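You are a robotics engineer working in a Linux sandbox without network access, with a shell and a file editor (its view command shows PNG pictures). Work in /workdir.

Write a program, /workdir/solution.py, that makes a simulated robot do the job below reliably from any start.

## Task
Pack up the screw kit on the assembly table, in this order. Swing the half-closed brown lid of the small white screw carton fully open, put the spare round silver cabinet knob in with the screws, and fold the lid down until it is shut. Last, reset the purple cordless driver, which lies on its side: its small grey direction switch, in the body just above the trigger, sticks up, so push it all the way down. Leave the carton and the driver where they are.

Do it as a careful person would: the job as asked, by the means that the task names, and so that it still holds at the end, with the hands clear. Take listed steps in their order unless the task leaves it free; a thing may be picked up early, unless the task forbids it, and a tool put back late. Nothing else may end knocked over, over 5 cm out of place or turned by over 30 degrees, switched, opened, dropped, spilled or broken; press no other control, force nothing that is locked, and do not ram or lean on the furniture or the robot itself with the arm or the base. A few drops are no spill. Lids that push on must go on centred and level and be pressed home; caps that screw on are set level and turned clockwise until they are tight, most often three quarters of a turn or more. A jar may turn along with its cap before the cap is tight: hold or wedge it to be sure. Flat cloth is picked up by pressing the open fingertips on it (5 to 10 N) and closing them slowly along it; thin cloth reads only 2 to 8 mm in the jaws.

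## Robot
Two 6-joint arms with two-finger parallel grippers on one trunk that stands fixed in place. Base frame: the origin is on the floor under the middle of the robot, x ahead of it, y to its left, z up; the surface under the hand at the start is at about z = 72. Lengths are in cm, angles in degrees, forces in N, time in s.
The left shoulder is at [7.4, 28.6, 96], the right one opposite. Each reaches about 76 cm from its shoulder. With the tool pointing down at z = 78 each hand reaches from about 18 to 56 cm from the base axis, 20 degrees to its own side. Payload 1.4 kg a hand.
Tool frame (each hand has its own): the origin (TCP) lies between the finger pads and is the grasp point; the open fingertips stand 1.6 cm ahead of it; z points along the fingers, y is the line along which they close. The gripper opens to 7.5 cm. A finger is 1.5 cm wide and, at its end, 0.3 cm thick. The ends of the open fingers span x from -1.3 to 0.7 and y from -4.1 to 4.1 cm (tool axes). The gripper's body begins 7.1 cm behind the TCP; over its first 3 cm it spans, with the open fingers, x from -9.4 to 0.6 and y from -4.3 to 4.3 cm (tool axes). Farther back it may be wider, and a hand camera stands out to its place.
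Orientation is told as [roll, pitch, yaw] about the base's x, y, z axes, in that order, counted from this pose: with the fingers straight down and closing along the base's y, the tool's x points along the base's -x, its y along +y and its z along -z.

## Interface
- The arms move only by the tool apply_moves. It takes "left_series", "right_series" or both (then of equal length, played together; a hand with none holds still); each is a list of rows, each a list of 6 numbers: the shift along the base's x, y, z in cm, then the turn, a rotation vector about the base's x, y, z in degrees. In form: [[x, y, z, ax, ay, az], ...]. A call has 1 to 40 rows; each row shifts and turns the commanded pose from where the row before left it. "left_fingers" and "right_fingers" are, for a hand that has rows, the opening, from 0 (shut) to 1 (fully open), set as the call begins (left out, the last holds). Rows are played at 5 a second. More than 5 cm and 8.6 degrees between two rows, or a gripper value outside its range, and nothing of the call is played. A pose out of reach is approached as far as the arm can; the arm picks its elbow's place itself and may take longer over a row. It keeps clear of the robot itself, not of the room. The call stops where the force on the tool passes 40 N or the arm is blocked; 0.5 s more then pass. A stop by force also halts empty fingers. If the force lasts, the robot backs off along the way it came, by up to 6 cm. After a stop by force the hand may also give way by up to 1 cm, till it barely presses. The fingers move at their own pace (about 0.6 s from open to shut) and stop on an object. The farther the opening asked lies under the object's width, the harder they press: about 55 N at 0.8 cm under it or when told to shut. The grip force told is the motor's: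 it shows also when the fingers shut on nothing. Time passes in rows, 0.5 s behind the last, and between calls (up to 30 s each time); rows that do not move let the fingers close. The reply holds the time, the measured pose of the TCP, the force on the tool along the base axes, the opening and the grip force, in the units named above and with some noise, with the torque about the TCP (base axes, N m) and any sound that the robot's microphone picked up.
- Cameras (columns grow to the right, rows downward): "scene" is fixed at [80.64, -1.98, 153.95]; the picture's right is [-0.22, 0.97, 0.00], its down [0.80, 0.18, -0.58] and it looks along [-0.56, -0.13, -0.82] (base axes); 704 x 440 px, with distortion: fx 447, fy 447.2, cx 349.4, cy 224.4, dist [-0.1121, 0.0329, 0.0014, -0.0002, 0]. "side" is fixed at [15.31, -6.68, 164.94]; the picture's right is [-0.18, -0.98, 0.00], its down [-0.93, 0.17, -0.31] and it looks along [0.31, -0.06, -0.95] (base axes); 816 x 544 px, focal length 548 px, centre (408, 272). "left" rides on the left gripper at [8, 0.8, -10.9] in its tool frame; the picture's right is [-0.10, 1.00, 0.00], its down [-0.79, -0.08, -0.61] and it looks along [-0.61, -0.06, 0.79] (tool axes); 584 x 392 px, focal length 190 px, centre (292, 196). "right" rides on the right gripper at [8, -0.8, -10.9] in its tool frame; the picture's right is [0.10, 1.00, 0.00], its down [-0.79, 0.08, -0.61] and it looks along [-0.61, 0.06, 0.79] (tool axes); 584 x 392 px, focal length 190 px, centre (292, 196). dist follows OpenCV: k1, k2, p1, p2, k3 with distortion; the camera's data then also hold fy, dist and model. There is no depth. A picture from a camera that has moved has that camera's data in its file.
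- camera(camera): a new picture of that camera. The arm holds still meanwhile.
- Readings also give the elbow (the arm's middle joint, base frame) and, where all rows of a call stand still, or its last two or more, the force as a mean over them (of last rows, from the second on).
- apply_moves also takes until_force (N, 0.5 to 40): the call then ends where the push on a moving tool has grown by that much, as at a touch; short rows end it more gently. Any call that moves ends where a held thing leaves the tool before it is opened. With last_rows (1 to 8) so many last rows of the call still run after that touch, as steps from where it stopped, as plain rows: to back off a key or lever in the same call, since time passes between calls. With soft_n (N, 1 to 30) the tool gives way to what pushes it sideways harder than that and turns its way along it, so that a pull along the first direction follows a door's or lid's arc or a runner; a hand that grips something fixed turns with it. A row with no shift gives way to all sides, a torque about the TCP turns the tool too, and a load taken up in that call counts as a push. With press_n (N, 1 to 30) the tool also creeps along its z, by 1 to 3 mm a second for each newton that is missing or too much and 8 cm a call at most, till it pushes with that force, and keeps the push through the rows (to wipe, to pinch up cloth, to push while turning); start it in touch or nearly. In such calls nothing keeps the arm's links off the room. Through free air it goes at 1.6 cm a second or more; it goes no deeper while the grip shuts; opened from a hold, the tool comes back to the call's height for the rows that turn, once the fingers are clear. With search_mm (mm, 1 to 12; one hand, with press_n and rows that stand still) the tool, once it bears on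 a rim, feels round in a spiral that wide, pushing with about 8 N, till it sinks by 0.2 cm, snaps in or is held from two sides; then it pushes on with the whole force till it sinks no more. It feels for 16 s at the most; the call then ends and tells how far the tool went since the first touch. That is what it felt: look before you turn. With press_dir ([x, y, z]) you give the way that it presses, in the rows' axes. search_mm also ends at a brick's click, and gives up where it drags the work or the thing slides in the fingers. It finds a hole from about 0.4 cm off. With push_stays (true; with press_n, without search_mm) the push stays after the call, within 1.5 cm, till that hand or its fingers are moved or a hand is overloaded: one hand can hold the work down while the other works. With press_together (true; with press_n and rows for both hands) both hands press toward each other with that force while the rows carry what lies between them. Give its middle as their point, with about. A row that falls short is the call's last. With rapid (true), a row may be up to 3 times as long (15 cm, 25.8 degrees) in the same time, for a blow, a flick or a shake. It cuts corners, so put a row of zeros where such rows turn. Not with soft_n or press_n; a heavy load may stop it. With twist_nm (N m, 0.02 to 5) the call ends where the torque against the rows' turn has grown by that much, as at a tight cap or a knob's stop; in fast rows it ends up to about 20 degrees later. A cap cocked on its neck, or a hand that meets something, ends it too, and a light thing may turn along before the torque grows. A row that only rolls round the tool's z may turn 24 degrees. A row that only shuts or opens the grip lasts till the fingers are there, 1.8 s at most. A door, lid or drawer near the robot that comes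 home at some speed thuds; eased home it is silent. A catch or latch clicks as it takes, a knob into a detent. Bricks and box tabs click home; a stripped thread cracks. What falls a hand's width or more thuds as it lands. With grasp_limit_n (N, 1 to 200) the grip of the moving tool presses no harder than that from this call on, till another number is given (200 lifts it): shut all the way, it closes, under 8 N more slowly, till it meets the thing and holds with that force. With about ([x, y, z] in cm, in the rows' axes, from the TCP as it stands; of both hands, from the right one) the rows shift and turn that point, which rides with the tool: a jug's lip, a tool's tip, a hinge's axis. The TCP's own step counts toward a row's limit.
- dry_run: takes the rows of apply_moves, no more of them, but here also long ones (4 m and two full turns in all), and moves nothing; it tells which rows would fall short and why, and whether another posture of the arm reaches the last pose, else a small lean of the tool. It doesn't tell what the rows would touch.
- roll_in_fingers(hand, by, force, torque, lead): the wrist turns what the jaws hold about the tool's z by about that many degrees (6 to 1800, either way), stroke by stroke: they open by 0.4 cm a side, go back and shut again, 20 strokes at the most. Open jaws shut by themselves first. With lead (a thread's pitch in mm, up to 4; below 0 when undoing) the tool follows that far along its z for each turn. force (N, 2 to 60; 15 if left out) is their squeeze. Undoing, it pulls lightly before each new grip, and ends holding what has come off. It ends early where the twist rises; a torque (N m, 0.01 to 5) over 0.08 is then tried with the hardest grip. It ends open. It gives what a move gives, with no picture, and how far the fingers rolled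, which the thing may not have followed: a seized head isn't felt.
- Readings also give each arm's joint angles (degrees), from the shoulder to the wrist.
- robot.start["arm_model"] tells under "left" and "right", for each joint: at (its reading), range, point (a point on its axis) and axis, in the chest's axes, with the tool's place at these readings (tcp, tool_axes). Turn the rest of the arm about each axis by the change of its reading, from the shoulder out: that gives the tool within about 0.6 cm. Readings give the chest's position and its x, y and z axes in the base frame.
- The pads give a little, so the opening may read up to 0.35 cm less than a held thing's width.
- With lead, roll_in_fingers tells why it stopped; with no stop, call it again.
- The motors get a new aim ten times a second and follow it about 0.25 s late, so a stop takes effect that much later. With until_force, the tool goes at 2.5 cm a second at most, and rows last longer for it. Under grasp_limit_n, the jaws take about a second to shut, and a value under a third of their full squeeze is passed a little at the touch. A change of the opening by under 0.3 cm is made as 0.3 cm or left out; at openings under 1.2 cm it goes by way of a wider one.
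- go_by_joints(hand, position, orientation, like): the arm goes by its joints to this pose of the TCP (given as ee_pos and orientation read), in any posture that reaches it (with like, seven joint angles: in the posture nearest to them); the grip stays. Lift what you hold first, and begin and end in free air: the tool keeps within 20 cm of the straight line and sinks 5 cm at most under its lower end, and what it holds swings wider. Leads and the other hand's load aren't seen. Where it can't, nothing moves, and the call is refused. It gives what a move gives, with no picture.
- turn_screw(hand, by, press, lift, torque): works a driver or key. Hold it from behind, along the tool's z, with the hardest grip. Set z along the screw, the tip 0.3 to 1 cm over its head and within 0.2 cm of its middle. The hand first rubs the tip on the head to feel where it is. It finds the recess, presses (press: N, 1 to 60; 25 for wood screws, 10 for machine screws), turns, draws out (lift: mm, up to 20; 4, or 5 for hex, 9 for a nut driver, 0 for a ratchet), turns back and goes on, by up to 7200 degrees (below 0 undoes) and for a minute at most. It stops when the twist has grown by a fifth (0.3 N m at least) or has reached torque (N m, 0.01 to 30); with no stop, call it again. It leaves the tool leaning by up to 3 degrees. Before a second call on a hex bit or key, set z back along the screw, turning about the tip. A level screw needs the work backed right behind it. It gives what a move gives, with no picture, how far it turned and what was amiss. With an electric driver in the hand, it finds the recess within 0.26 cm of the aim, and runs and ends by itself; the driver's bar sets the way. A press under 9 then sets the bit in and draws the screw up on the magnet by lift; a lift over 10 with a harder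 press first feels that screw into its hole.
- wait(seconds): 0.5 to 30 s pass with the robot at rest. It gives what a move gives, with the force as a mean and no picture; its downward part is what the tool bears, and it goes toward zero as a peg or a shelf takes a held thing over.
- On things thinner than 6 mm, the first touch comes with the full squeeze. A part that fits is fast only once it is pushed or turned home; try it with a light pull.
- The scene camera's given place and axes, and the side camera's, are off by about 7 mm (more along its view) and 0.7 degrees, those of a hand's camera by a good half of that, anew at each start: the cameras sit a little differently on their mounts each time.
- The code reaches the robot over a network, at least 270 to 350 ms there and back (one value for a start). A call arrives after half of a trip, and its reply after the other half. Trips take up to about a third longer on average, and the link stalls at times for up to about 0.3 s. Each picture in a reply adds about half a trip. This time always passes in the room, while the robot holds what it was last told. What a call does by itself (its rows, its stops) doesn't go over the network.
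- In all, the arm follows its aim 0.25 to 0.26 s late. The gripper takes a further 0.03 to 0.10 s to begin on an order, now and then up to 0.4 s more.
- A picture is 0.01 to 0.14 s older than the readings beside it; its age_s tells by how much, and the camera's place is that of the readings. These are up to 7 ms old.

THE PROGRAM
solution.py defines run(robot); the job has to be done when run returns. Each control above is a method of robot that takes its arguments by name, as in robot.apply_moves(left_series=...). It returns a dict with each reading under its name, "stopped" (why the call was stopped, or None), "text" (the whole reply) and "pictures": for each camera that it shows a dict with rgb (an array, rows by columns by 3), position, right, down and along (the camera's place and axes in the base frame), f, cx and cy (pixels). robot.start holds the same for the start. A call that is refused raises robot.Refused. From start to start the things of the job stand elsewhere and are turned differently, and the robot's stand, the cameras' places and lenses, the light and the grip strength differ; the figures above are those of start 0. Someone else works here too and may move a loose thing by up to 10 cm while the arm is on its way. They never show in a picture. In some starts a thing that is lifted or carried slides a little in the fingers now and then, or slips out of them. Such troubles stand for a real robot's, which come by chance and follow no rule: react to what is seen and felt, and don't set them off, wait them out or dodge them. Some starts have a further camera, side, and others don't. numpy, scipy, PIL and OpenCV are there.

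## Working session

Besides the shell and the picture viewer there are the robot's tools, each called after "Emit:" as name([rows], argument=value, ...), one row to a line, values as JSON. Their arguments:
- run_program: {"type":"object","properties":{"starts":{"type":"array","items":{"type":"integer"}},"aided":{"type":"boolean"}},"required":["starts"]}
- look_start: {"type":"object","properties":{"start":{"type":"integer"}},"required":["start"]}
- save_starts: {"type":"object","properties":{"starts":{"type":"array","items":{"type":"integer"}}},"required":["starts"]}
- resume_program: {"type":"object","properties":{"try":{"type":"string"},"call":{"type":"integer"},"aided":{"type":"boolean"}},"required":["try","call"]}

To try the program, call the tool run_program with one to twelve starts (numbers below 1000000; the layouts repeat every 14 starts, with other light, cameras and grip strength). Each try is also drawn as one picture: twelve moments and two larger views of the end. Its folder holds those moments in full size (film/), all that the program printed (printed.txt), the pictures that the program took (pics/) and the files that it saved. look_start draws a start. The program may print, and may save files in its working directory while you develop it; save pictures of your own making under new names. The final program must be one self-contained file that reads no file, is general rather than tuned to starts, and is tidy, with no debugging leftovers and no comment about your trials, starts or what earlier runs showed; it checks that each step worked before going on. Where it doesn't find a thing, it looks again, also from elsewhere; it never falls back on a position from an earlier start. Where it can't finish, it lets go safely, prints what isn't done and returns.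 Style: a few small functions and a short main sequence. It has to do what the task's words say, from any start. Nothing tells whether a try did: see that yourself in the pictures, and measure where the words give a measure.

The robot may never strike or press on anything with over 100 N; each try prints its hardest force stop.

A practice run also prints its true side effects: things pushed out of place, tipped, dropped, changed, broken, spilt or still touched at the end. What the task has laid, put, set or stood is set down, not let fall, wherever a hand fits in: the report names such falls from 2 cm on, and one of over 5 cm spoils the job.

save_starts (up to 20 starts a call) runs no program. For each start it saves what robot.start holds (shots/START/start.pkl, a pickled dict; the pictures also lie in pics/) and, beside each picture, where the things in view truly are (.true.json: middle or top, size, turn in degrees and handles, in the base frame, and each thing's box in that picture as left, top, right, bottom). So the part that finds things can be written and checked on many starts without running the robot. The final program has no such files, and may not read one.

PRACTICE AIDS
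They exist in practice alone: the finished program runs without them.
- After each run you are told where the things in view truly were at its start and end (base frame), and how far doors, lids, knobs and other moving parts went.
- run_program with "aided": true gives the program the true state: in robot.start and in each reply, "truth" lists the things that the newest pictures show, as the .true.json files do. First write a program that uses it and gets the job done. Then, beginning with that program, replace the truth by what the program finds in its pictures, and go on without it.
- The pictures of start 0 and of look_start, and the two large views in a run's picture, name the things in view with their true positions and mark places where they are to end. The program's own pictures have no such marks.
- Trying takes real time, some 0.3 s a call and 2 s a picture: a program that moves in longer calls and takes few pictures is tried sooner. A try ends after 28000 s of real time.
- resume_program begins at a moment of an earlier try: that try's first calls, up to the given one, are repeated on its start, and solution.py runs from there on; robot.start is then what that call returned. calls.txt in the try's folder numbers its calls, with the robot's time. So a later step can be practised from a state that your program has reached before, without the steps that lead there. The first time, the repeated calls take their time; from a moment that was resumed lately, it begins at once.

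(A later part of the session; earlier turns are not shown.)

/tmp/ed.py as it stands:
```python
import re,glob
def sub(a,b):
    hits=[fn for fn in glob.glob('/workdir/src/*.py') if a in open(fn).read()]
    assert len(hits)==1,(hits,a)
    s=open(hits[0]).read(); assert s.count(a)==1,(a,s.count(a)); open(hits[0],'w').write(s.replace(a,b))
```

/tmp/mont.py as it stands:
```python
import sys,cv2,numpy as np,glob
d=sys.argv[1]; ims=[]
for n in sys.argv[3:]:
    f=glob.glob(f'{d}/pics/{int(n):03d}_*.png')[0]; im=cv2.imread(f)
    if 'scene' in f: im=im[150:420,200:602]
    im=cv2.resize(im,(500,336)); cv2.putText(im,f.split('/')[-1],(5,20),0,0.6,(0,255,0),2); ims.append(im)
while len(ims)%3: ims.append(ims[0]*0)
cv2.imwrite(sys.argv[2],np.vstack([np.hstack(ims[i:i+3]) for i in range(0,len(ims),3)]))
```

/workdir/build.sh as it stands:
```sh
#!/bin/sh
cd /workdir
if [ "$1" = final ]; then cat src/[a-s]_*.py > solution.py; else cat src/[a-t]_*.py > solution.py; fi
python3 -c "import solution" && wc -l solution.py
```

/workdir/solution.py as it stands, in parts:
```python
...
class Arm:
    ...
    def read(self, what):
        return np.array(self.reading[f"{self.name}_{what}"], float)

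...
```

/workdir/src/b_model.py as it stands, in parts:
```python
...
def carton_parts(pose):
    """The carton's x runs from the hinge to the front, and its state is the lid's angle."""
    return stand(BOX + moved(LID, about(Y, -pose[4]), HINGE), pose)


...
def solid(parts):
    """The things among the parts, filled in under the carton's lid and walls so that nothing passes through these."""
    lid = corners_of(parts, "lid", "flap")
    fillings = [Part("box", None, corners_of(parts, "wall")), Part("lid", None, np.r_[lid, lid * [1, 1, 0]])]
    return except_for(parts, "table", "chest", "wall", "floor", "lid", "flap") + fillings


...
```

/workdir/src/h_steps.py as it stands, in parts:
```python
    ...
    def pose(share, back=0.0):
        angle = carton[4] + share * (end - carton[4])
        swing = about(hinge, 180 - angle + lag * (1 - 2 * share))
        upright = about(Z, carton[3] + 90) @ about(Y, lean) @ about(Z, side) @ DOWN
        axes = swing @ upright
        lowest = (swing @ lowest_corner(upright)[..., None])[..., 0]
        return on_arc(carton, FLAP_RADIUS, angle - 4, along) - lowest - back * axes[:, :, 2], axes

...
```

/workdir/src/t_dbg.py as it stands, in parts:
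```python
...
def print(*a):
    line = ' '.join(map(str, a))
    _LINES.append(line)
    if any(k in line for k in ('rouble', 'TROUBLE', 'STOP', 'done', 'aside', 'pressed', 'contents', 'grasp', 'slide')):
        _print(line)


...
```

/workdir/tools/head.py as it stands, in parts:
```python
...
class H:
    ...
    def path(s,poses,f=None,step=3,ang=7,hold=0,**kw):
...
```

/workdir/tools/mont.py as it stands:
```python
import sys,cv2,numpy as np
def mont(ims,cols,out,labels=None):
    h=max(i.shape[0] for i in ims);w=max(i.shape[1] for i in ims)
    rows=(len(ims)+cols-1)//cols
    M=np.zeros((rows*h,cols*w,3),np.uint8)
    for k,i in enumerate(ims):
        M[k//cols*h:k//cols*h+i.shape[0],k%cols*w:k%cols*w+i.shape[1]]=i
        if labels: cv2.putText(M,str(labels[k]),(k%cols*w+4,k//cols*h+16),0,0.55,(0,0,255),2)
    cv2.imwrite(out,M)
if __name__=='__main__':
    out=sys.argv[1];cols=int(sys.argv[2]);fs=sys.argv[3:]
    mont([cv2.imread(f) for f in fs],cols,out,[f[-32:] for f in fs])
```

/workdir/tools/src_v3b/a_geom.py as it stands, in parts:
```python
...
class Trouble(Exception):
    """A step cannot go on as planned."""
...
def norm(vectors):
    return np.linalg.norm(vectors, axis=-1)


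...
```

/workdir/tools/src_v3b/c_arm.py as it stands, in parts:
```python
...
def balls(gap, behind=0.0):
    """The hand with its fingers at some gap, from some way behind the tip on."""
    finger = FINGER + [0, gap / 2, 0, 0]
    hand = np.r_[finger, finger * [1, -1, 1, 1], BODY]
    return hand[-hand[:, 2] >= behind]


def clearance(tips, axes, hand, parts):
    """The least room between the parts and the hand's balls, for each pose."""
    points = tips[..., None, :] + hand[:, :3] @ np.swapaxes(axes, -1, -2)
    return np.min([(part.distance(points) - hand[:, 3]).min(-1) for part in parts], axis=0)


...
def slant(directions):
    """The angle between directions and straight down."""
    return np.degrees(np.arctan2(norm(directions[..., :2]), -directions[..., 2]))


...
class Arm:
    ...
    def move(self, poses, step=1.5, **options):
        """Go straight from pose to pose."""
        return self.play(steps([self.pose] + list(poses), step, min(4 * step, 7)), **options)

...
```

View /workdir/runs/078_start303/film.png

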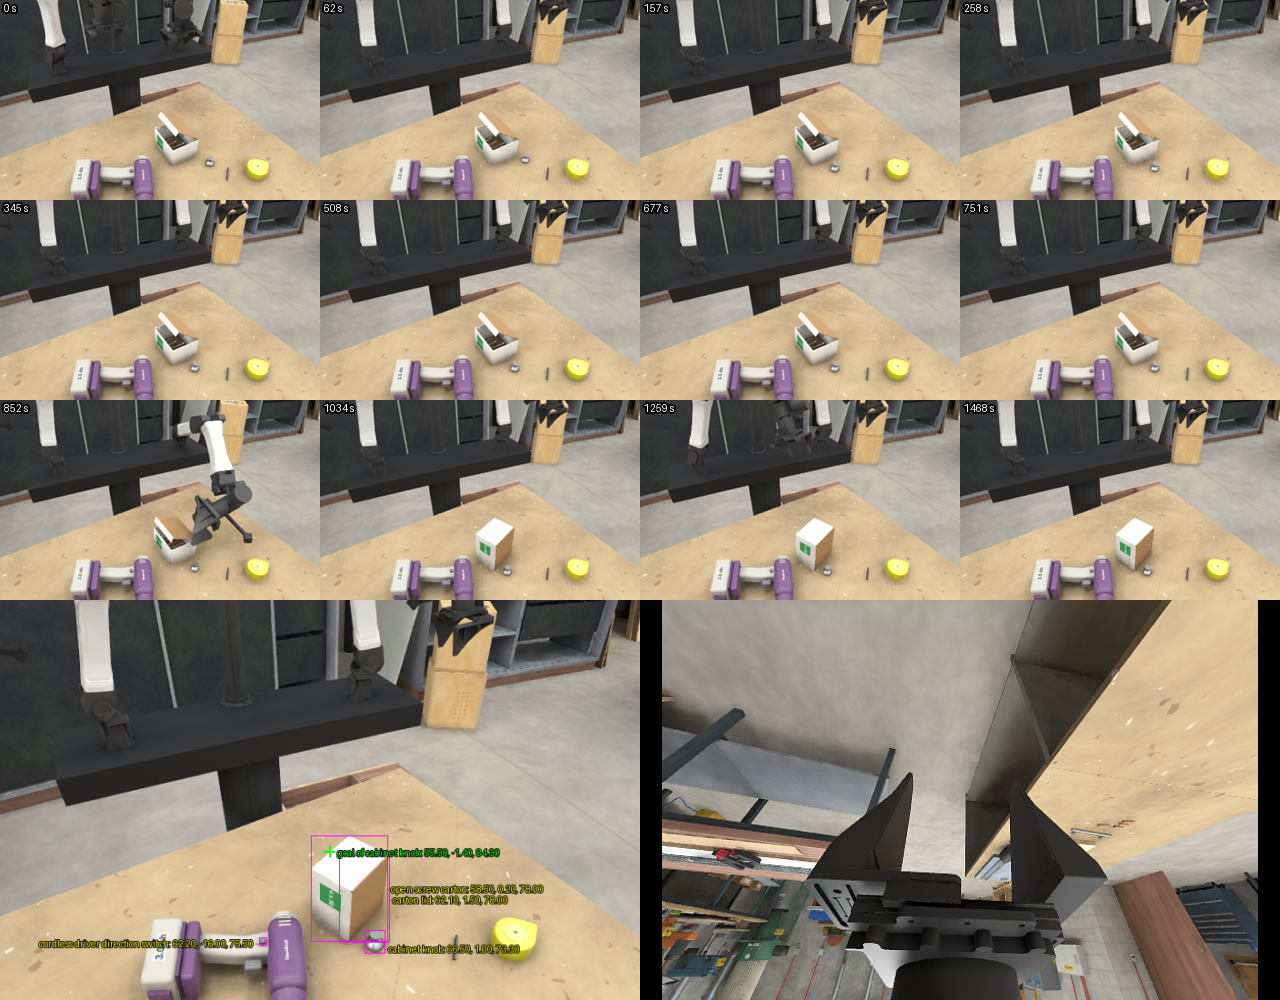

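```bash
cd /workdir; python3 - <<'E'
import pickle,numpy as np,sys
sys.path.insert(0,'.'); import solution as S
np.set_printoptions(precision=1,suppress=True)
c=np.array([56,1.4,73.3,274.3,36.6])
for m in pickle.load(open('runs/078_start303/moves.pkl','rb')):
    if 835<m['t']<900:
        tip,axes=m['pose']
        print(f"t{m['t']:.0f}",m['step'],m['arm'],'n',m['n'],tip,m['goal'] and m['goal'][0],m['F'],f"room {S.clearance(tip,axes,S.balls(7.5),S.solid(S.carton_parts(c))):.1f}",m['stopped'] and 'STOP')
for e in pickle.load(open('runs/078_start303/log.pkl','rb'))[1:][49:54]:
    T={t['name']:t for t in e.get('truth',[])}; k=T.get('open screw carton'); print(e.get('tag'),k and (k['centre'],k['tilt']))
E
```

```text
t848 slide_knob left n 40 [64.5  4.1 83.7] [64.3  4.  83.4] [-3.3  0.6  2. ] room -0.1 None
t852 slide_knob left n 4 [63.1  2.6 86.1] [63.1  2.7 85. ] [0.3 0.8 2.5] room -0.4 None
t857 slide_knob left n 8 [63.5  2.3 85.1] [63.2  2.7 82.5] [-5.3  1.6  7.6] room -0.8 None
t860 slide_knob left n 9 [64.1  2.3 84.8] [63.2  2.7 81.2] [-1.1  2.3 11.2] room -1.0 None
t863 slide_knob left n 10 [64.4  2.2 84.4] [63.2  2.7 80.2] [-3.2  2.9 18.3] room -1.4 None
t866 slide_knob left n 11 [65.6  3.8 79. ] [63.2  2.7 79.5] [ 2.9  0.2 -1.1] room -0.4 STOP
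t868 let_go left n 3 [65.1  3.9 81.1] [65.6  3.8 83. ] [ 7.9 -1.  -5.5] room -0.5 None
t878 let_go left n 40 [10.5 54.7 98.9] [10.3 54.5 98.3] [1.1 3.4 0.5] room 37.6 None
t888 find right n 28 [43.3 -5.9 96.5] [43.3 -5.9 96.2] [-0.3 -0.9  0.3] room 8.5 None
t897 find right n 28 [ 10.4 -54.5  98. ] [ 10.3 -54.5  98.3] [ 1.5 -2.2  2.4] room 39.8 None
slide_knob ([55.8, 1.9, 75.7], 0)
slide_knob ([55.6, 1.8, 75.7], 0)
find ([58.5, 0.2, 78.0], 90)
find ([58.5, 0.2, 78.0], 90)
find ([58.5, 0.2, 78.0], 90)
```

```bash
cd /workdir; python3 - <<'E'
import pickle,numpy as np,glob
E=[]
for f in glob.glob('runs/07[167]_*/moves.pkl'):
    M=pickle.load(open(f,'rb'))
    for i,m in enumerate(M):
        if m['step']=='pick_knob' and m['n']==0 and 'grasp_limit_n' in m['options'] and M[i-1]['gap']>4.5:
            E.append([np.linalg.norm(q['pose'][0]-q['goal'][0]) for q in M[i-5:i]])
E=np.array(E); print(len(E),E.max(0).round(2),np.percentile(E,90,axis=0).round(2))
E
cd /tmp; python3 - <<'E'
from ed import sub
sub("BRUSH = 1.3  # Where there is no other way to the knob, the hand's outline may overlap a thing by so much.","BRUSH = 0.3  # Where there is no other way to the knob, the hand's outline may overlap a thing by so much.")
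sub("""    merit -= np.where(covered > 2, np.inf, 1.5 * covered)""","""    merit -= np.where((covered > 2) | (slant(axes[:, :, 2]) > 65), np.inf, 1.5 * covered)""")
sub("""            if not self.move([(goal[0] - short * way, goal[1])], 0.5, rest=1):
                raise Trouble(f"the {self.name} hand was stopped")
""","""            aim = goal[0] - short * way
            if not self.move([(aim, goal[1])], 0.5, rest=1) or norm(aim - self.pose[0]) > 1.6:
                raise Trouble(f"something is in the {self.name} hand's way")
""")
E
cd /workdir; ./build.sh
```

```text
63 [1.75 1.03 0.92 0.68 0.5 ] [0.59 0.48 0.38 0.31 0.35]
1778 solution.py
```

```bash
cd /tmp; python3 - <<'E'
from ed import sub
sub("norm(aim - self.pose[0]) > 1.6:","norm(aim - self.pose[0]) > 1.8:")
E
cd /workdir; ./build.sh; python3 /tmp/mont.py runs/078_start303 /tmp/m1.png 8 12 15 18 26 34 2>&1 | tail -2; ls runs/078_start303/pics | head -30 | tr '\n' ' '
```

```text
1778 solution.py
      ~~~~~~~~~~~~~~~~~~~~~~~~~~~~~~~~~~~~~~~~~^^^
IndexError: list index out of range
043_scene.json 043_scene.png 044_scene.json 044_scene.png 045_scene.json 045_scene.png 046_scene.json 046_scene.png 047_scene.json 047_scene.png 050_left.json 050_left.png 052_left.json 052_left.png 055_left.json 055_left.png 059_scene.json 059_scene.png 061_left.json 061_left.png 064_left.json 064_left.png 067_left.json 067_left.png 071_scene.json 071_scene.png 073_left.json 073_left.png 076_left.json 076_left.png 
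```

View /tmp/m1.png

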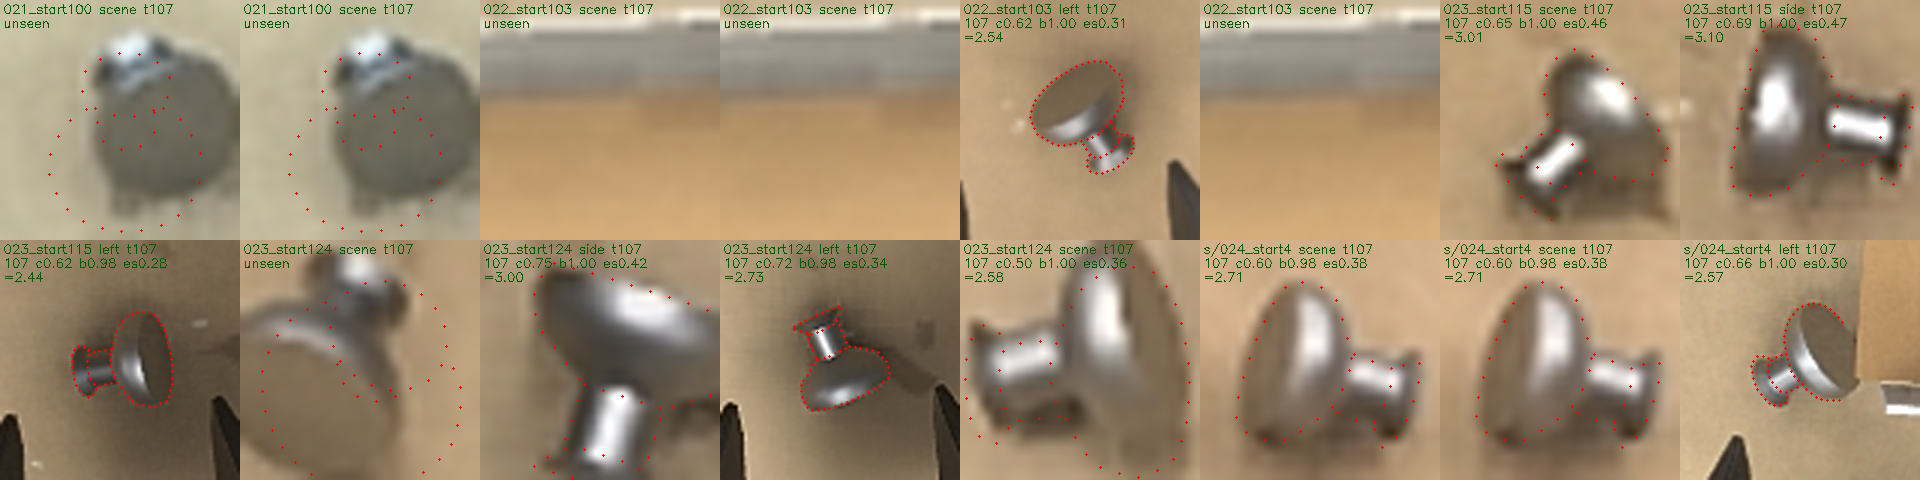

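```bash
cd /workdir; python3 - <<'E'
import pickle,cv2,numpy as np
L=pickle.load(open('runs/078_start303/log.pkl','rb'))
T=[]
for i in (6,8,12,15,18,26):
    e=L[i]; n=list(e['pictures'])[0]; im=e['pictures'][n]['rgb'][...,::-1].copy(); cv2.putText(im,f'{i} {n}',(5,20),0,.7,(0,0,255),2); T.append(cv2.resize(im,(438,294)))
cv2.imwrite('/tmp/m2.png',np.vstack([np.hstack(T[:3]),np.hstack(T[3:])]))
E
```

```text
(no output)
```

View /tmp/m2.png

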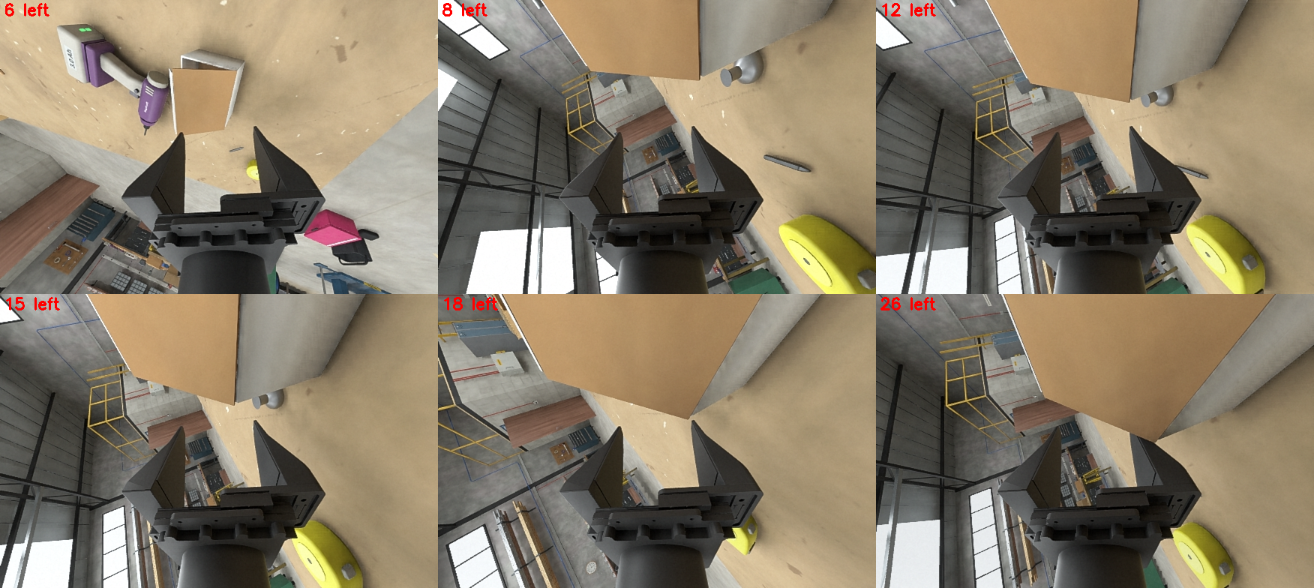

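Emit:
resume_program(try="077_start303", call=28, aided=true)

```text
start 303: the program ran to its end; ended at 1051 s after 136 calls; force stops 0; side effects: none; picture: runs/079_start303/film.png
truly, at the start (base frame, cm): carton lid middle [55.8, 2.9, 83.1], turned to 39.8 degrees (shut 0.0, open 170.0); cabinet knob middle [66.5, 9.6, 73.3], turned 90.0 degrees; open screw carton middle [55.9, 2.1, 75.7], turned 95.0 degrees; cordless driver direction switch middle [62.2, -16.0, 75.5], slid to 0.8 (shut 0.0, open 0.8); carcass screw middle [51.7, 0.4, 72.8], turned 101.0 degrees; carcass screw middle [53.9, 1.1, 72.8], turned 96.0 degrees; carcass screw middle [55.6, 3.4, 72.8], turned 93.0 degrees; carcass screw middle [58.1, 1.3, 72.8], turned 100.0 degrees; carcass screw middle [60.2, 3.4, 72.8], turned 102.0 degrees
truly, at the end (base frame, cm): carton lid middle [53.9, 10.9, 80.6], turned to 170.0 degrees (shut 0.0, open 170.0); cabinet knob middle [66.8, 2.3, 73.3], turned 95.0 degrees; open screw carton middle [56.2, 0.8, 75.7], turned 103.0 degrees; cordless driver direction switch middle [62.2, -16.0, 75.5], slid to 0.8 (shut 0.0, open 0.8)
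truly, parts that move: carton lid turns from 0 (shut) to 170 (open) degrees: 39.8 at the start, 39.8 to 170 on the way, 170 at the end; cordless driver direction switch slides from 0 (shut) to 8 (open) mm: 8 at the start, 8 to 8 on the way, 8 at the end; cordless driver trigger slides from 0 (shut) to 8 (open) mm: -0 at the start, -0 to -0 on the way, -0 at the end; cordless driver chuck turns from 0 (shut) to 360 (open) degrees: -0 at the start, -0 to -0 on the way, -0 at the end; battery release button turns from 0 (shut) to 10 (open) degrees: -0 at the start, -0 to -0 on the way, -0 at the end
Trouble: no hand can take the knob.
Trouble: no hand can take the knob.
Trouble: no hand can take the knob.
Trouble: no hand can take the knob.
move_knob_aside 667.8
Trouble: no hand can take the knob.
move_knob_aside 718.7
slide_knob 718.7
Trouble: no hand can push the knob.
move_knob_aside 823.3
slide_knob 823.3
   grasp left gap 7.5 bank -0.86 slant 62 [ -9.  81.  31.  17. -42.  75.]
Trouble: no hand can take the knob.
Trouble: no hand can take the knob.
Not done: put the knob in, shut the lid, reset the switch.
```

```bash
cd /workdir; ./build.sh final; python3 - <<'E'
import ast,re
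s=open('solution.py').read(); t=ast.parse(s)
names=set()
for n in ast.walk(t):
    if isinstance(n,(ast.FunctionDef,ast.ClassDef)): names.add(n.name)
for n in t.body:
    if isinstance(n,ast.Assign):
        for x in ast.walk(n):
            if isinstance(x,ast.Name) and isinstance(x.ctx,ast.Store): names.add(x.id)
    if isinstance(n,(ast.Import,ast.ImportFrom)):
        for a in n.names: names.add(a.asname or a.name)
print('unused:',[n for n in names if len(re.findall(r'\b'+n+r'\b',s))<2])
print('longest line',max(map(len,s.split('\n'))))
print(sorted(((n.end_lineno-n.lineno+1,n.name) for n in ast.walk(t) if isinstance(n,ast.FunctionDef)),reverse=True)[:6])
E
grep -n "open(\|pickle\|truth\|print(\|imread\|imwrite\|start [0-9]" solution.py; grep -n "# " solution.py | grep -v -- "-----" | cut -c1-150; python3 -m pyflakes solution.py 2>&1 | head
```

```text
1529 solution.py
unused: ['run']
longest line 118
[(30, 'fit_edges'), (28, 'hover_over_knob'), (24, 'sweeping'), (21, 'plan'), (21, 'pinching'), (19, 'way_to_knob')]
1516:            print(f"Trouble: {trouble}.")
1529:    print("Not done: " + ", ".join(to_do) + "." if to_do else "All done.")
114:# The driver's origin is the switch's middle; its x runs along the bit and its y toward the motor.
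202:# Azimuth, shoulder, elbow bend, wrist pitch, wrist yaw and roll. A straight elbow misreads forces.
206:# Balls (x, y, z, radius) that fill the hand, from the tip of the shut fingers, in tool axes.
273:        self.twist = np.eye(3)  # How the hand is really turned about its tip, from how it is read to be.
274:        self.held = None  # The middle of what the fingers hold, in tool axes from the tip.
275:        self.taken_at = None  # The pose in which they took it.
386:        # The soft joints turn a push straight down into one that also slides outward.
429:# Bounds on lightness, warmth and purpleness: logarithms, counted from the table's own colour.
534:        # Steel that mirrors the table looks like shaded table, so shade does not speak against steel.
551:    # The lid may reach out beyond the table.
878:# One pose of a way of working, for many ways at once. The hand's balls have to clear the parts by the least room.
933:        self.spent_eyes = []  # Places of a hand's camera from which a further look is not wanted.
1050:LID_BEHIND = 152  # Beyond this angle no finger gets behind the lid.
1058:    # While the lid overhangs the fingers they rise with its edge, or they would drag the carton.
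1059:    # When it is open they keep nearer to the hinge, or they would lift it again by its flap.
1176:BRUSH = 0.3  # Where there is no other way to the knob, the hand's outline may overlap a thing by so much.
1177:AWKWARD = -20  # A grasp that scores less may be bettered by first pushing the knob elsewhere.
1206:        if not lying:  # Leaning fingers reach deeper, or they would squeeze the round head out ahead of them.
1336:    arm.grip(NEAR_GAP)  # The first closing jolts the arm's joints on, so the hand's place is set right once more.
1354:    arm.settle(poses[-1], 0.8, 1, leeway=1.4)  # The knob may come to rest on the screws.
1436:# Where on the switch each press aims, and how hard it bears.
1515:        except Exception as trouble:  # Whatever goes wrong, the hands still have to let go and clear.
python3.13: No module named pyflakes
```

Emit:
run_program(starts=[274,275,276,277,278,279,280])

```text
start 274: the program ran to its end; ended at 289 s after 98 calls; force stops 0; side effects: none; picture: runs/080_start274/film.png
truly, at the start (base frame, cm): carton lid middle [37.4, -3.4, 83.1], turned to 39.8 degrees (shut 0.0, open 170.0); cabinet knob middle [60.7, -2.7, 73.3], turned 149.0 degrees; open screw carton middle [37.7, -4.1, 75.7], turned 114.0 degrees; cordless driver direction switch middle [62.2, -16.0, 75.5], slid to 0.8 (shut 0.0, open 0.8); carcass screw middle [34.3, -7.1, 72.8], turned 121.0 degrees; carcass screw middle [36.2, -5.7, 72.8], turned 116.0 degrees; carcass screw middle [37.0, -2.9, 72.8], turned 112.0 degrees; carcass screw middle [41.3, -1.5, 72.8], turned 121.0 degrees; battery pack middle [59.0, -29.7, 75.7], turned -18.0 degrees; cordless driver middle [63.5, -19.2, 75.2], turned -18.0 degrees; cordless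 driver trigger middle [64.4, -18.3, 75.1], slid to -0.0 (shut 0.0, open 0.8)
truly, at the end (base frame, cm): carton lid middle [38.5, -5.0, 79.6], turned to -0.0 degrees (shut 0.0, open 170.0); cabinet knob middle [38.3, -5.5, 74.1], turned 103.0 degrees; open screw carton middle [38.3, -4.6, 75.7], turned 120.0 degrees; cordless driver direction switch middle [62.2, -16.0, 74.7], slid to -0.0 (shut 0.0, open 0.8)
truly, parts that move: carton lid turns from 0 (shut) to 170 (open) degrees: 39.8 at the start, -0 to 170 on the way, -0 at the end; cordless driver direction switch slides from 0 (shut) to 8 (open) mm: 8 at the start, -0 to 8 on the way, -0 at the end; cordless driver trigger slides from 0 (shut) to 8 (open) mm: -0 at the start, -0 to -0 on the way, -0 at the end; battery release button turns from 0 (shut) to 10 (open) degrees: -0 at the start, -0 to -0 on the way, -0 at the end; cordless driver chuck turns from 0 (shut) to 360 (open) degrees: -0 at the start, -0 to -0 on the way, -0 at the end
Trouble: something is in the right hand's way.
All done.

start 275: the program ran to its end; ended at 375 s after 116 calls; force stops 0; side effects: none; picture: runs/080_start275/film.png
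truly, at the start (base frame, cm): carton lid middle [55.8, 2.9, 83.1], turned to 39.8 degrees (shut 0.0, open 170.0); cabinet knob middle [66.5, 9.6, 73.3], turned 90.0 degrees; open screw carton middle [55.9, 2.1, 75.7], turned 95.0 degrees; cordless driver direction switch middle [62.2, -16.0, 75.5], slid to 0.8 (shut 0.0, open 0.8); carcass screw middle [53.9, 1.1, 72.8], turned 96.0 degrees; carcass screw middle [55.6, 3.4, 72.8], turned 93.0 degrees; carcass screw middle [58.1, 1.3, 72.8], turned 100.0 degrees; carcass screw middle [60.2, 3.4, 72.8], turned 102.0 degrees
truly, at the end (base frame, cm): carton lid middle [56.2, 1.5, 79.6], turned to -0.0 degrees (shut 0.0, open 170.0); cabinet knob middle [57.0, -0.4, 74.1], turned 5.0 degrees; open screw carton middle [56.1, 2.0, 75.7], turned 97.0 degrees; cordless driver direction switch middle [62.2, -16.1, 74.7], slid to -0.0 (shut 0.0, open 0.8)
truly, parts that move: carton lid turns from 0 (shut) to 170 (open) degrees: 39.8 at the start, -0 to 170 on the way, -0 at the end; cordless driver direction switch slides from 0 (shut) to 8 (open) mm: 8 at the start, -0 to 8 on the way, -0 at the end; cordless driver trigger slides from 0 (shut) to 8 (open) mm: -0 at the start, -0 to -0 on the way, -0 at the end; cordless driver chuck turns from 0 (shut) to 360 (open) degrees: -0 at the start, -0 to -0 on the way, -0 at the end
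Trouble: the left hand was held up on its way.
Trouble: the left hand was held up on its way.
All done.

start 276: the program ran to its end; ended at 241 s after 82 calls; force stops 0; side effects: none; picture: runs/080_start276/film.png
truly, at the start (base frame, cm): carton lid middle [42.3, -6.7, 83.1], turned to 39.8 degrees (shut 0.0, open 170.0); cabinet knob middle [59.6, 13.3, 73.3], turned -138.0 degrees; open screw carton middle [43.1, -6.9, 75.7], turned 168.0 degrees; cordless driver direction switch middle [62.2, -16.0, 75.5], slid to 0.8 (shut 0.0, open 0.8); carcass screw middle [43.5, -11.3, 72.8], turned 174.0 degrees; carcass screw middle [41.8, -6.8, 72.8], turned 166.0 degrees; carcass screw middle [44.5, -5.0, 72.8], turned 173.0 degrees; battery pack middle [59.0, -29.7, 75.7], turned -18.0 degrees; cordless driver middle [63.5, -19.2, 75.2], turned -18.0 degrees; cordless driver trigger middle [64.4, -18.3, 75.1], slid to -0.0 (shut 0.0, open 0.8)
truly, at the end (base frame, cm): carton lid middle [42.3, -6.6, 79.6], turned to -0.0 degrees (shut 0.0, open 170.0); cabinet knob middle [41.0, -5.0, 73.7], turned 108.0 degrees; open screw carton middle [41.8, -6.5, 75.7], turned 169.0 degrees; cordless driver direction switch middle [62.2, -16.0, 74.7], slid to -0.0 (shut 0.0, open 0.8)
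truly, parts that move: carton lid turns from 0 (shut) to 170 (open) degrees: 39.8 at the start, -0 to 170 on the way, -0 at the end; cordless driver direction switch slides from 0 (shut) to 8 (open) mm: 8 at the start, -0 to 8 on the way, -0 at the end; cordless driver trigger slides from 0 (shut) to 8 (open) mm: -0 at the start, -0 to -0 on the way, -0 at the end; battery release button turns from 0 (shut) to 10 (open) degrees: -0 at the start, -0 to -0 on the way, -0 at the end; cordless driver chuck turns from 0 (shut) to 360 (open) degrees: -0 at the start, -0 to -0 on the way, -0 at the end
All done.

start 277: the program ran to its end; ended at 246 s after 87 calls; force stops 0; side effects: none; picture: runs/080_start277/film.png
truly, at the start (base frame, cm): carton lid middle [44.9, -11.9, 83.1], turned to 39.8 degrees (shut 0.0, open 170.0); cabinet knob middle [46.5, 8.3, 73.3], turned 146.0 degrees; open screw carton middle [44.1, -12.1, 75.7], turned 11.0 degrees; cordless driver direction switch middle [62.2, -16.0, 75.5], slid to 0.8 (shut 0.0, open 0.8); carcass screw middle [43.6, -14.3, 72.8], turned 17.0 degrees; carcass screw middle [45.9, -16.2, 72.8], turned 19.0 degrees; carcass screw middle [42.8, -10.3, 72.8], turned 13.0 degrees; carcass screw middle [45.4, -11.7, 72.8], turned 9.0 degrees; carcass screw middle [41.9, -8.2, 72.8], turned 18.0 degrees; battery pack middle [59.0, -29.8, 75.7], turned -18.0 degrees; cordless driver middle [63.4, -19.2, 75.2], turned -18.0 degrees; cordless driver trigger middle [64.4, -18.4, 75.1], slid to -0.0 (shut 0.0, open 0.8); battery release button middle [64.5, -31.8, 75.7], turned to -0.0 degrees (shut 0.0, open 10.0)
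truly, at the end (base frame, cm): carton lid middle [43.3, -12.8, 79.6], turned to -0.0 degrees (shut 0.0, open 170.0); cabinet knob middle [43.0, -15.7, 74.1], turned -124.0 degrees; open screw carton middle [43.8, -12.7, 75.7], turned 14.0 degrees; cordless driver direction switch middle [62.2, -16.1, 74.7], slid to -0.0 (shut 0.0, open 0.8)
truly, parts that move: carton lid turns from 0 (shut) to 170 (open) degrees: 39.8 at the start, -0 to 170 on the way, -0 at the end; cordless driver direction switch slides from 0 (shut) to 8 (open) mm: 8 at the start, -0 to 8 on the way, -0 at the end; cordless driver trigger slides from 0 (shut) to 8 (open) mm: -0 at the start, -0 to -0 on the way, -0 at the end; battery release button turns from 0 (shut) to 10 (open) degrees: -0 at the start, -0 to -0 on the way, -0 at the end; cordless driver chuck turns from 0 (shut) to 360 (open) degrees: -0 at the start, -0 to -0 on the way, -0 at the end
All done.

start 278: the program ran to its end; ended at 224 s after 82 calls; force stops 0; side effects: none; picture: runs/080_start278/film.png
truly, at the start (base frame, cm): carton lid middle [38.0, 5.3, 83.1], turned to 39.8 degrees (shut 0.0, open 170.0); cabinet knob middle [59.6, 10.5, 73.3], turned 102.0 degrees; open screw carton middle [37.5, 5.9, 75.7], turned -47.0 degrees; cordless driver direction switch middle [62.2, -16.0, 75.5], slid to 0.8 (shut 0.0, open 0.8); carcass screw middle [34.9, 2.3, 72.8], turned -40.0 degrees; carcass screw middle [35.3, 5.2, 72.8], turned -41.0 degrees; carcass screw middle [38.5, 5.1, 72.8], turned -49.0 degrees; carcass screw middle [38.4, 7.9, 72.8], turned -45.0 degrees; carcass screw middle [39.7, 9.8, 72.8], turned -41.0 degrees
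truly, at the end (base frame, cm): carton lid middle [37.2, 6.1, 79.6], turned to -0.0 degrees (shut 0.0, open 170.0); cabinet knob middle [35.6, 7.0, 74.0], turned -54.0 degrees; open screw carton middle [37.5, 5.8, 75.7], turned -47.0 degrees; cordless driver direction switch middle [62.2, -16.0, 74.7], slid to -0.0 (shut 0.0, open 0.8)
truly, parts that move: carton lid turns from 0 (shut) to 170 (open) degrees: 39.8 at the start, -0 to 170 on the way, -0 at the end; cordless driver direction switch slides from 0 (shut) to 8 (open) mm: 8 at the start, -0 to 8 on the way, -0 at the end; cordless driver trigger slides from 0 (shut) to 8 (open) mm: -0 at the start, -0 to -0 on the way, -0 at the end; cordless driver chuck turns from 0 (shut) to 360 (open) degrees: -0 at the start, -0 to -0 on the way, -0 at the end; battery release button turns from 0 (shut) to 10 (open) degrees: -0 at the start, -0 to -0 on the way, -0 at the end
All done.

start 279: the program ran to its end; ended at 229 s after 82 calls; force stops 0; side effects: none; picture: runs/080_start279/film.png
truly, at the start (base frame, cm): carton lid middle [35.6, 1.6, 83.1], turned to 39.8 degrees (shut 0.0, open 170.0); cabinet knob middle [58.8, 6.2, 73.3], turned -127.0 degrees; open screw carton middle [35.1, 1.0, 75.7], turned 53.0 degrees; cordless driver direction switch middle [62.2, -21.0, 75.5], slid to 0.8 (shut 0.0, open 0.8); carcass screw middle [30.9, 2.5, 72.8], turned 59.0 degrees; carcass screw middle [32.9, 1.6, 72.8], turned 55.0 degrees; carcass screw middle [35.8, 2.2, 72.8], turned 51.0 degrees; carcass screw middle [36.2, -1.0, 72.8], turned 59.0 degrees; carcass screw middle [39.1, -0.9, 72.8], turned 60.0 degrees; battery pack middle [59.0, -34.7, 75.7], turned -18.0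 degrees; cordless driver middle [63.5, -24.2, 75.2], turned -18.0 degrees; cordless driver trigger middle [64.4, -23.3, 75.1], slid to -0.0 (shut 0.0, open 0.8)
truly, at the end (base frame, cm): carton lid middle [34.7, 0.4, 79.6], turned to -0.0 degrees (shut 0.0, open 170.0); cabinet knob middle [35.5, -0.5, 73.7], turned 178.0 degrees; open screw carton middle [35.0, 0.8, 75.7], turned 53.0 degrees; cordless driver direction switch middle [62.2, -21.0, 74.7], slid to -0.0 (shut 0.0, open 0.8)
truly, parts that move: carton lid turns from 0 (shut) to 170 (open) degrees: 39.8 at the start, -0 to 170 on the way, -0 at the end; cordless driver direction switch slides from 0 (shut) to 8 (open) mm: 8 at the start, -0 to 8 on the way, -0 at the end; cordless driver trigger slides from 0 (shut) to 8 (open) mm: -0 at the start, -0 to -0 on the way, -0 at the end; cordless driver chuck turns from 0 (shut) to 360 (open) degrees: -0 at the start, -0 to -0 on the way, -0 at the end; battery release button turns from 0 (shut) to 10 (open) degrees: -0 at the start, -0 to -0 on the way, -0 at the end
All done.

start 280: the program ran to its end; ended at 244 s after 85 calls; force stops 0; side effects: none; picture: runs/080_start280/film.png
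truly, at the start (base frame, cm): carton lid middle [37.1, -11.3, 83.1], turned to 39.8 degrees (shut 0.0, open 170.0); cabinet knob middle [54.2, -2.0, 73.3], turned 173.0 degrees; open screw carton middle [37.0, -10.5, 75.7], turned -84.0 degrees; cordless driver direction switch middle [62.2, -16.0, 75.5], slid to 0.8 (shut 0.0, open 0.8); carcass screw middle [34.8, -9.8, 72.8], turned -78.0 degrees; carcass screw middle [32.7, -11.9, 72.8], turned -77.0 degrees; carcass screw middle [39.0, -9.4, 72.8], turned -82.0 degrees; carcass screw middle [37.3, -11.8, 72.8], turned -86.0 degrees; carcass screw middle [41.1, -8.7, 72.8], turned -78.0 degrees; battery pack middle [59.0, -29.8, 75.7], turned -18.0 degrees; battery release button middle [64.5, -31.8, 75.7], turned to -0.0 degrees (shut 0.0, open 10.0); cordless driver middle [63.4, -19.2, 75.2], turned -18.0 degrees; cordless driver trigger middle [64.4, -18.4, 75.1], slid to -0.0 (shut 0.0, open 0.8)
truly, at the end (base frame, cm): carton lid middle [37.1, -10.0, 79.6], turned to -0.0 degrees (shut 0.0, open 170.0); cabinet knob middle [37.4, -11.2, 74.4], turned 172.0 degrees; open screw carton middle [37.1, -10.4, 75.7], turned -86.0 degrees; cordless driver direction switch middle [62.2, -16.1, 74.7], slid to -0.0 (shut 0.0, open 0.8)
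truly, parts that move: carton lid turns from 0 (shut) to 170 (open) degrees: 39.8 at the start, -0 to 170 on the way, -0 at the end; cordless driver direction switch slides from 0 (shut) to 8 (open) mm: 8 at the start, -0 to 8 on the way, -0 at the end; battery release button turns from 0 (shut) to 10 (open) degrees: -0 at the start, -0 to -0 on the way, -0 at the end; cordless driver trigger slides from 0 (shut) to 8 (open) mm: -0 at the start, -0 to -0 on the way, -0 at the end; cordless driver chuck turns from 0 (shut) to 360 (open) degrees: -0 at the start, -0 to -0 on the way, -0 at the end
All done.
```

```bash
cd /workdir; cmp solution.py runs/080_start274/solution.py && echo same; cp solution.py final_v4.py; for s in 274 275; do echo == $s; awk '{printf "%s:%s%s ", $1,$2,substr($4,1,1)}' runs/080_start$s/calls.txt | cut -c1-900; echo; ls runs/080_start$s/pics | grep png | tr '\n' ' '; done
```

```text
same
== 274
1:6.5a 2:11.8a 3:12.1c 4:27.8a 5:28.1c 6:31.9a 7:33.5a 8:34.8a 9:40.4a 10:41.8a 11:44.0a 12:45.7a 13:47.1a 14:48.9a 15:52.0a 16:52.3c 17:61.9a 18:62.2c 19:67.8a 20:68.1c 21:71.3a 22:71.6c 23:74.7a 24:76.3a 25:85.7a 26:88.3a 27:88.6c 28:98.0a 29:98.3c 30:110.1a 31:111.3a 32:111.6c 33:117.2a 34:117.5c 35:120.3a 36:121.9a 37:123.9a 38:125.3a 39:126.8a 40:129.0a 41:130.3a 42:132.6a 43:136.4a 44:136.7c 45:139.3a 46:141.5a 47:143.8a 48:145.2a 49:147.2a 50:150.4a 51:151.9a 52:154.4a 53:154.7c 54:160.1a 55:160.4c 56:163.9a 57:165.3a 58:166.9a 59:170.6a 60:174.4a 61:176.4a 62:178.4a 63:182.5a 64:182.8c 65:191.6a 66:199.7a 67:199.9c 68:210.2a 69:211.4a 70:212.8a 71:218.6a 72:219.8a 73:222.1a 74:223.7a 75:225.3a 76:227.1a 77:229.6a 78:229.9c 79:240.4a 80:241.6a 81:249.0a 82:249.3c 83:252.7a 84:253.0c 85:258.3a 86:260.1a 87:261.9a 88:263.3a 89:264.8a 90:266.0a 91:267.4a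 92:272.2a 93:274.1a 94:275.9a

000_left.png 000_right.png 000_scene.png 000_side.png 005_scene.png 008_right.png 023_right.png 026_right.png 029_right.png 031_right.png 038_scene.png 041_right.png 045_right.png 048_right.png 060_right.png 071_right.png 074_right.png 085_right.png 089_left.png 102_left.png 107_right.png 109_right.png 124_right.png == 275
1:5.4a 2:10.7a 3:11.0c 4:16.4c 5:18.8c 6:45.2c 7:54.7a 8:55.1c 9:64.5a 10:64.8c 11:68.2a 12:69.8a 13:71.5a 14:72.9a 15:74.4a 16:76.8a 17:78.9a 18:81.2a 19:84.2a 20:86.3a 21:87.9a 22:90.0a 23:92.2a 24:92.6c 25:101.9a 26:110.0a 27:110.4c 28:113.7a 29:115.3a 30:121.0a 31:122.4a 32:124.9a 33:126.5a 34:128.2a 35:129.6a 36:131.5a 37:134.7a 38:135.0c 39:147.5a 40:154.9a 41:155.2c 42:159.2a 43:160.8a 44:162.3a 45:163.8a 46:165.2a 47:166.4a 48:167.7a 49:169.9a 50:171.4a 51:173.8a 52:176.1a 53:182.1a 54:182.4c 55:187.5a 56:189.8a 57:191.8a 58:193.5a 59:195.5a 60:198.8a 61:200.2a 62:204.8a 63:213.4a 64:215.5a 65:215.8c 66:225.6a 67:226.0c 68:229.6a 69:229.9c 70:238.8a 71:247.7a 72:248.0c 73:251.9a 74:253.2a 75:254.8a 76:256.3a 77:260.0a 78:263.8a 79:265.9a 80:267.7a 81:269.2a 82:274.1a 83:274.4c 84:284.9a 85:292.3a 86:292.7c 87:296.6a 88:298.3a 89:304.2a 90:305.6a 91:308.1a 92:309.7a 93:311.4a 94:3

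000_left.png 000_right.png 000_scene.png 000_side.png 005_scene.png 006_side.png 008_scene.png 009_scene.png 012_left.png 015_left.png 033_left.png 038_right.png 051_right.png 056_left.png 072_left.png 085_scene.png 087_left.png 090_left.png 094_right.png 106_right.png 110_left.png 121_left.png 125_right.png 127_right.png 142_right.png 
```

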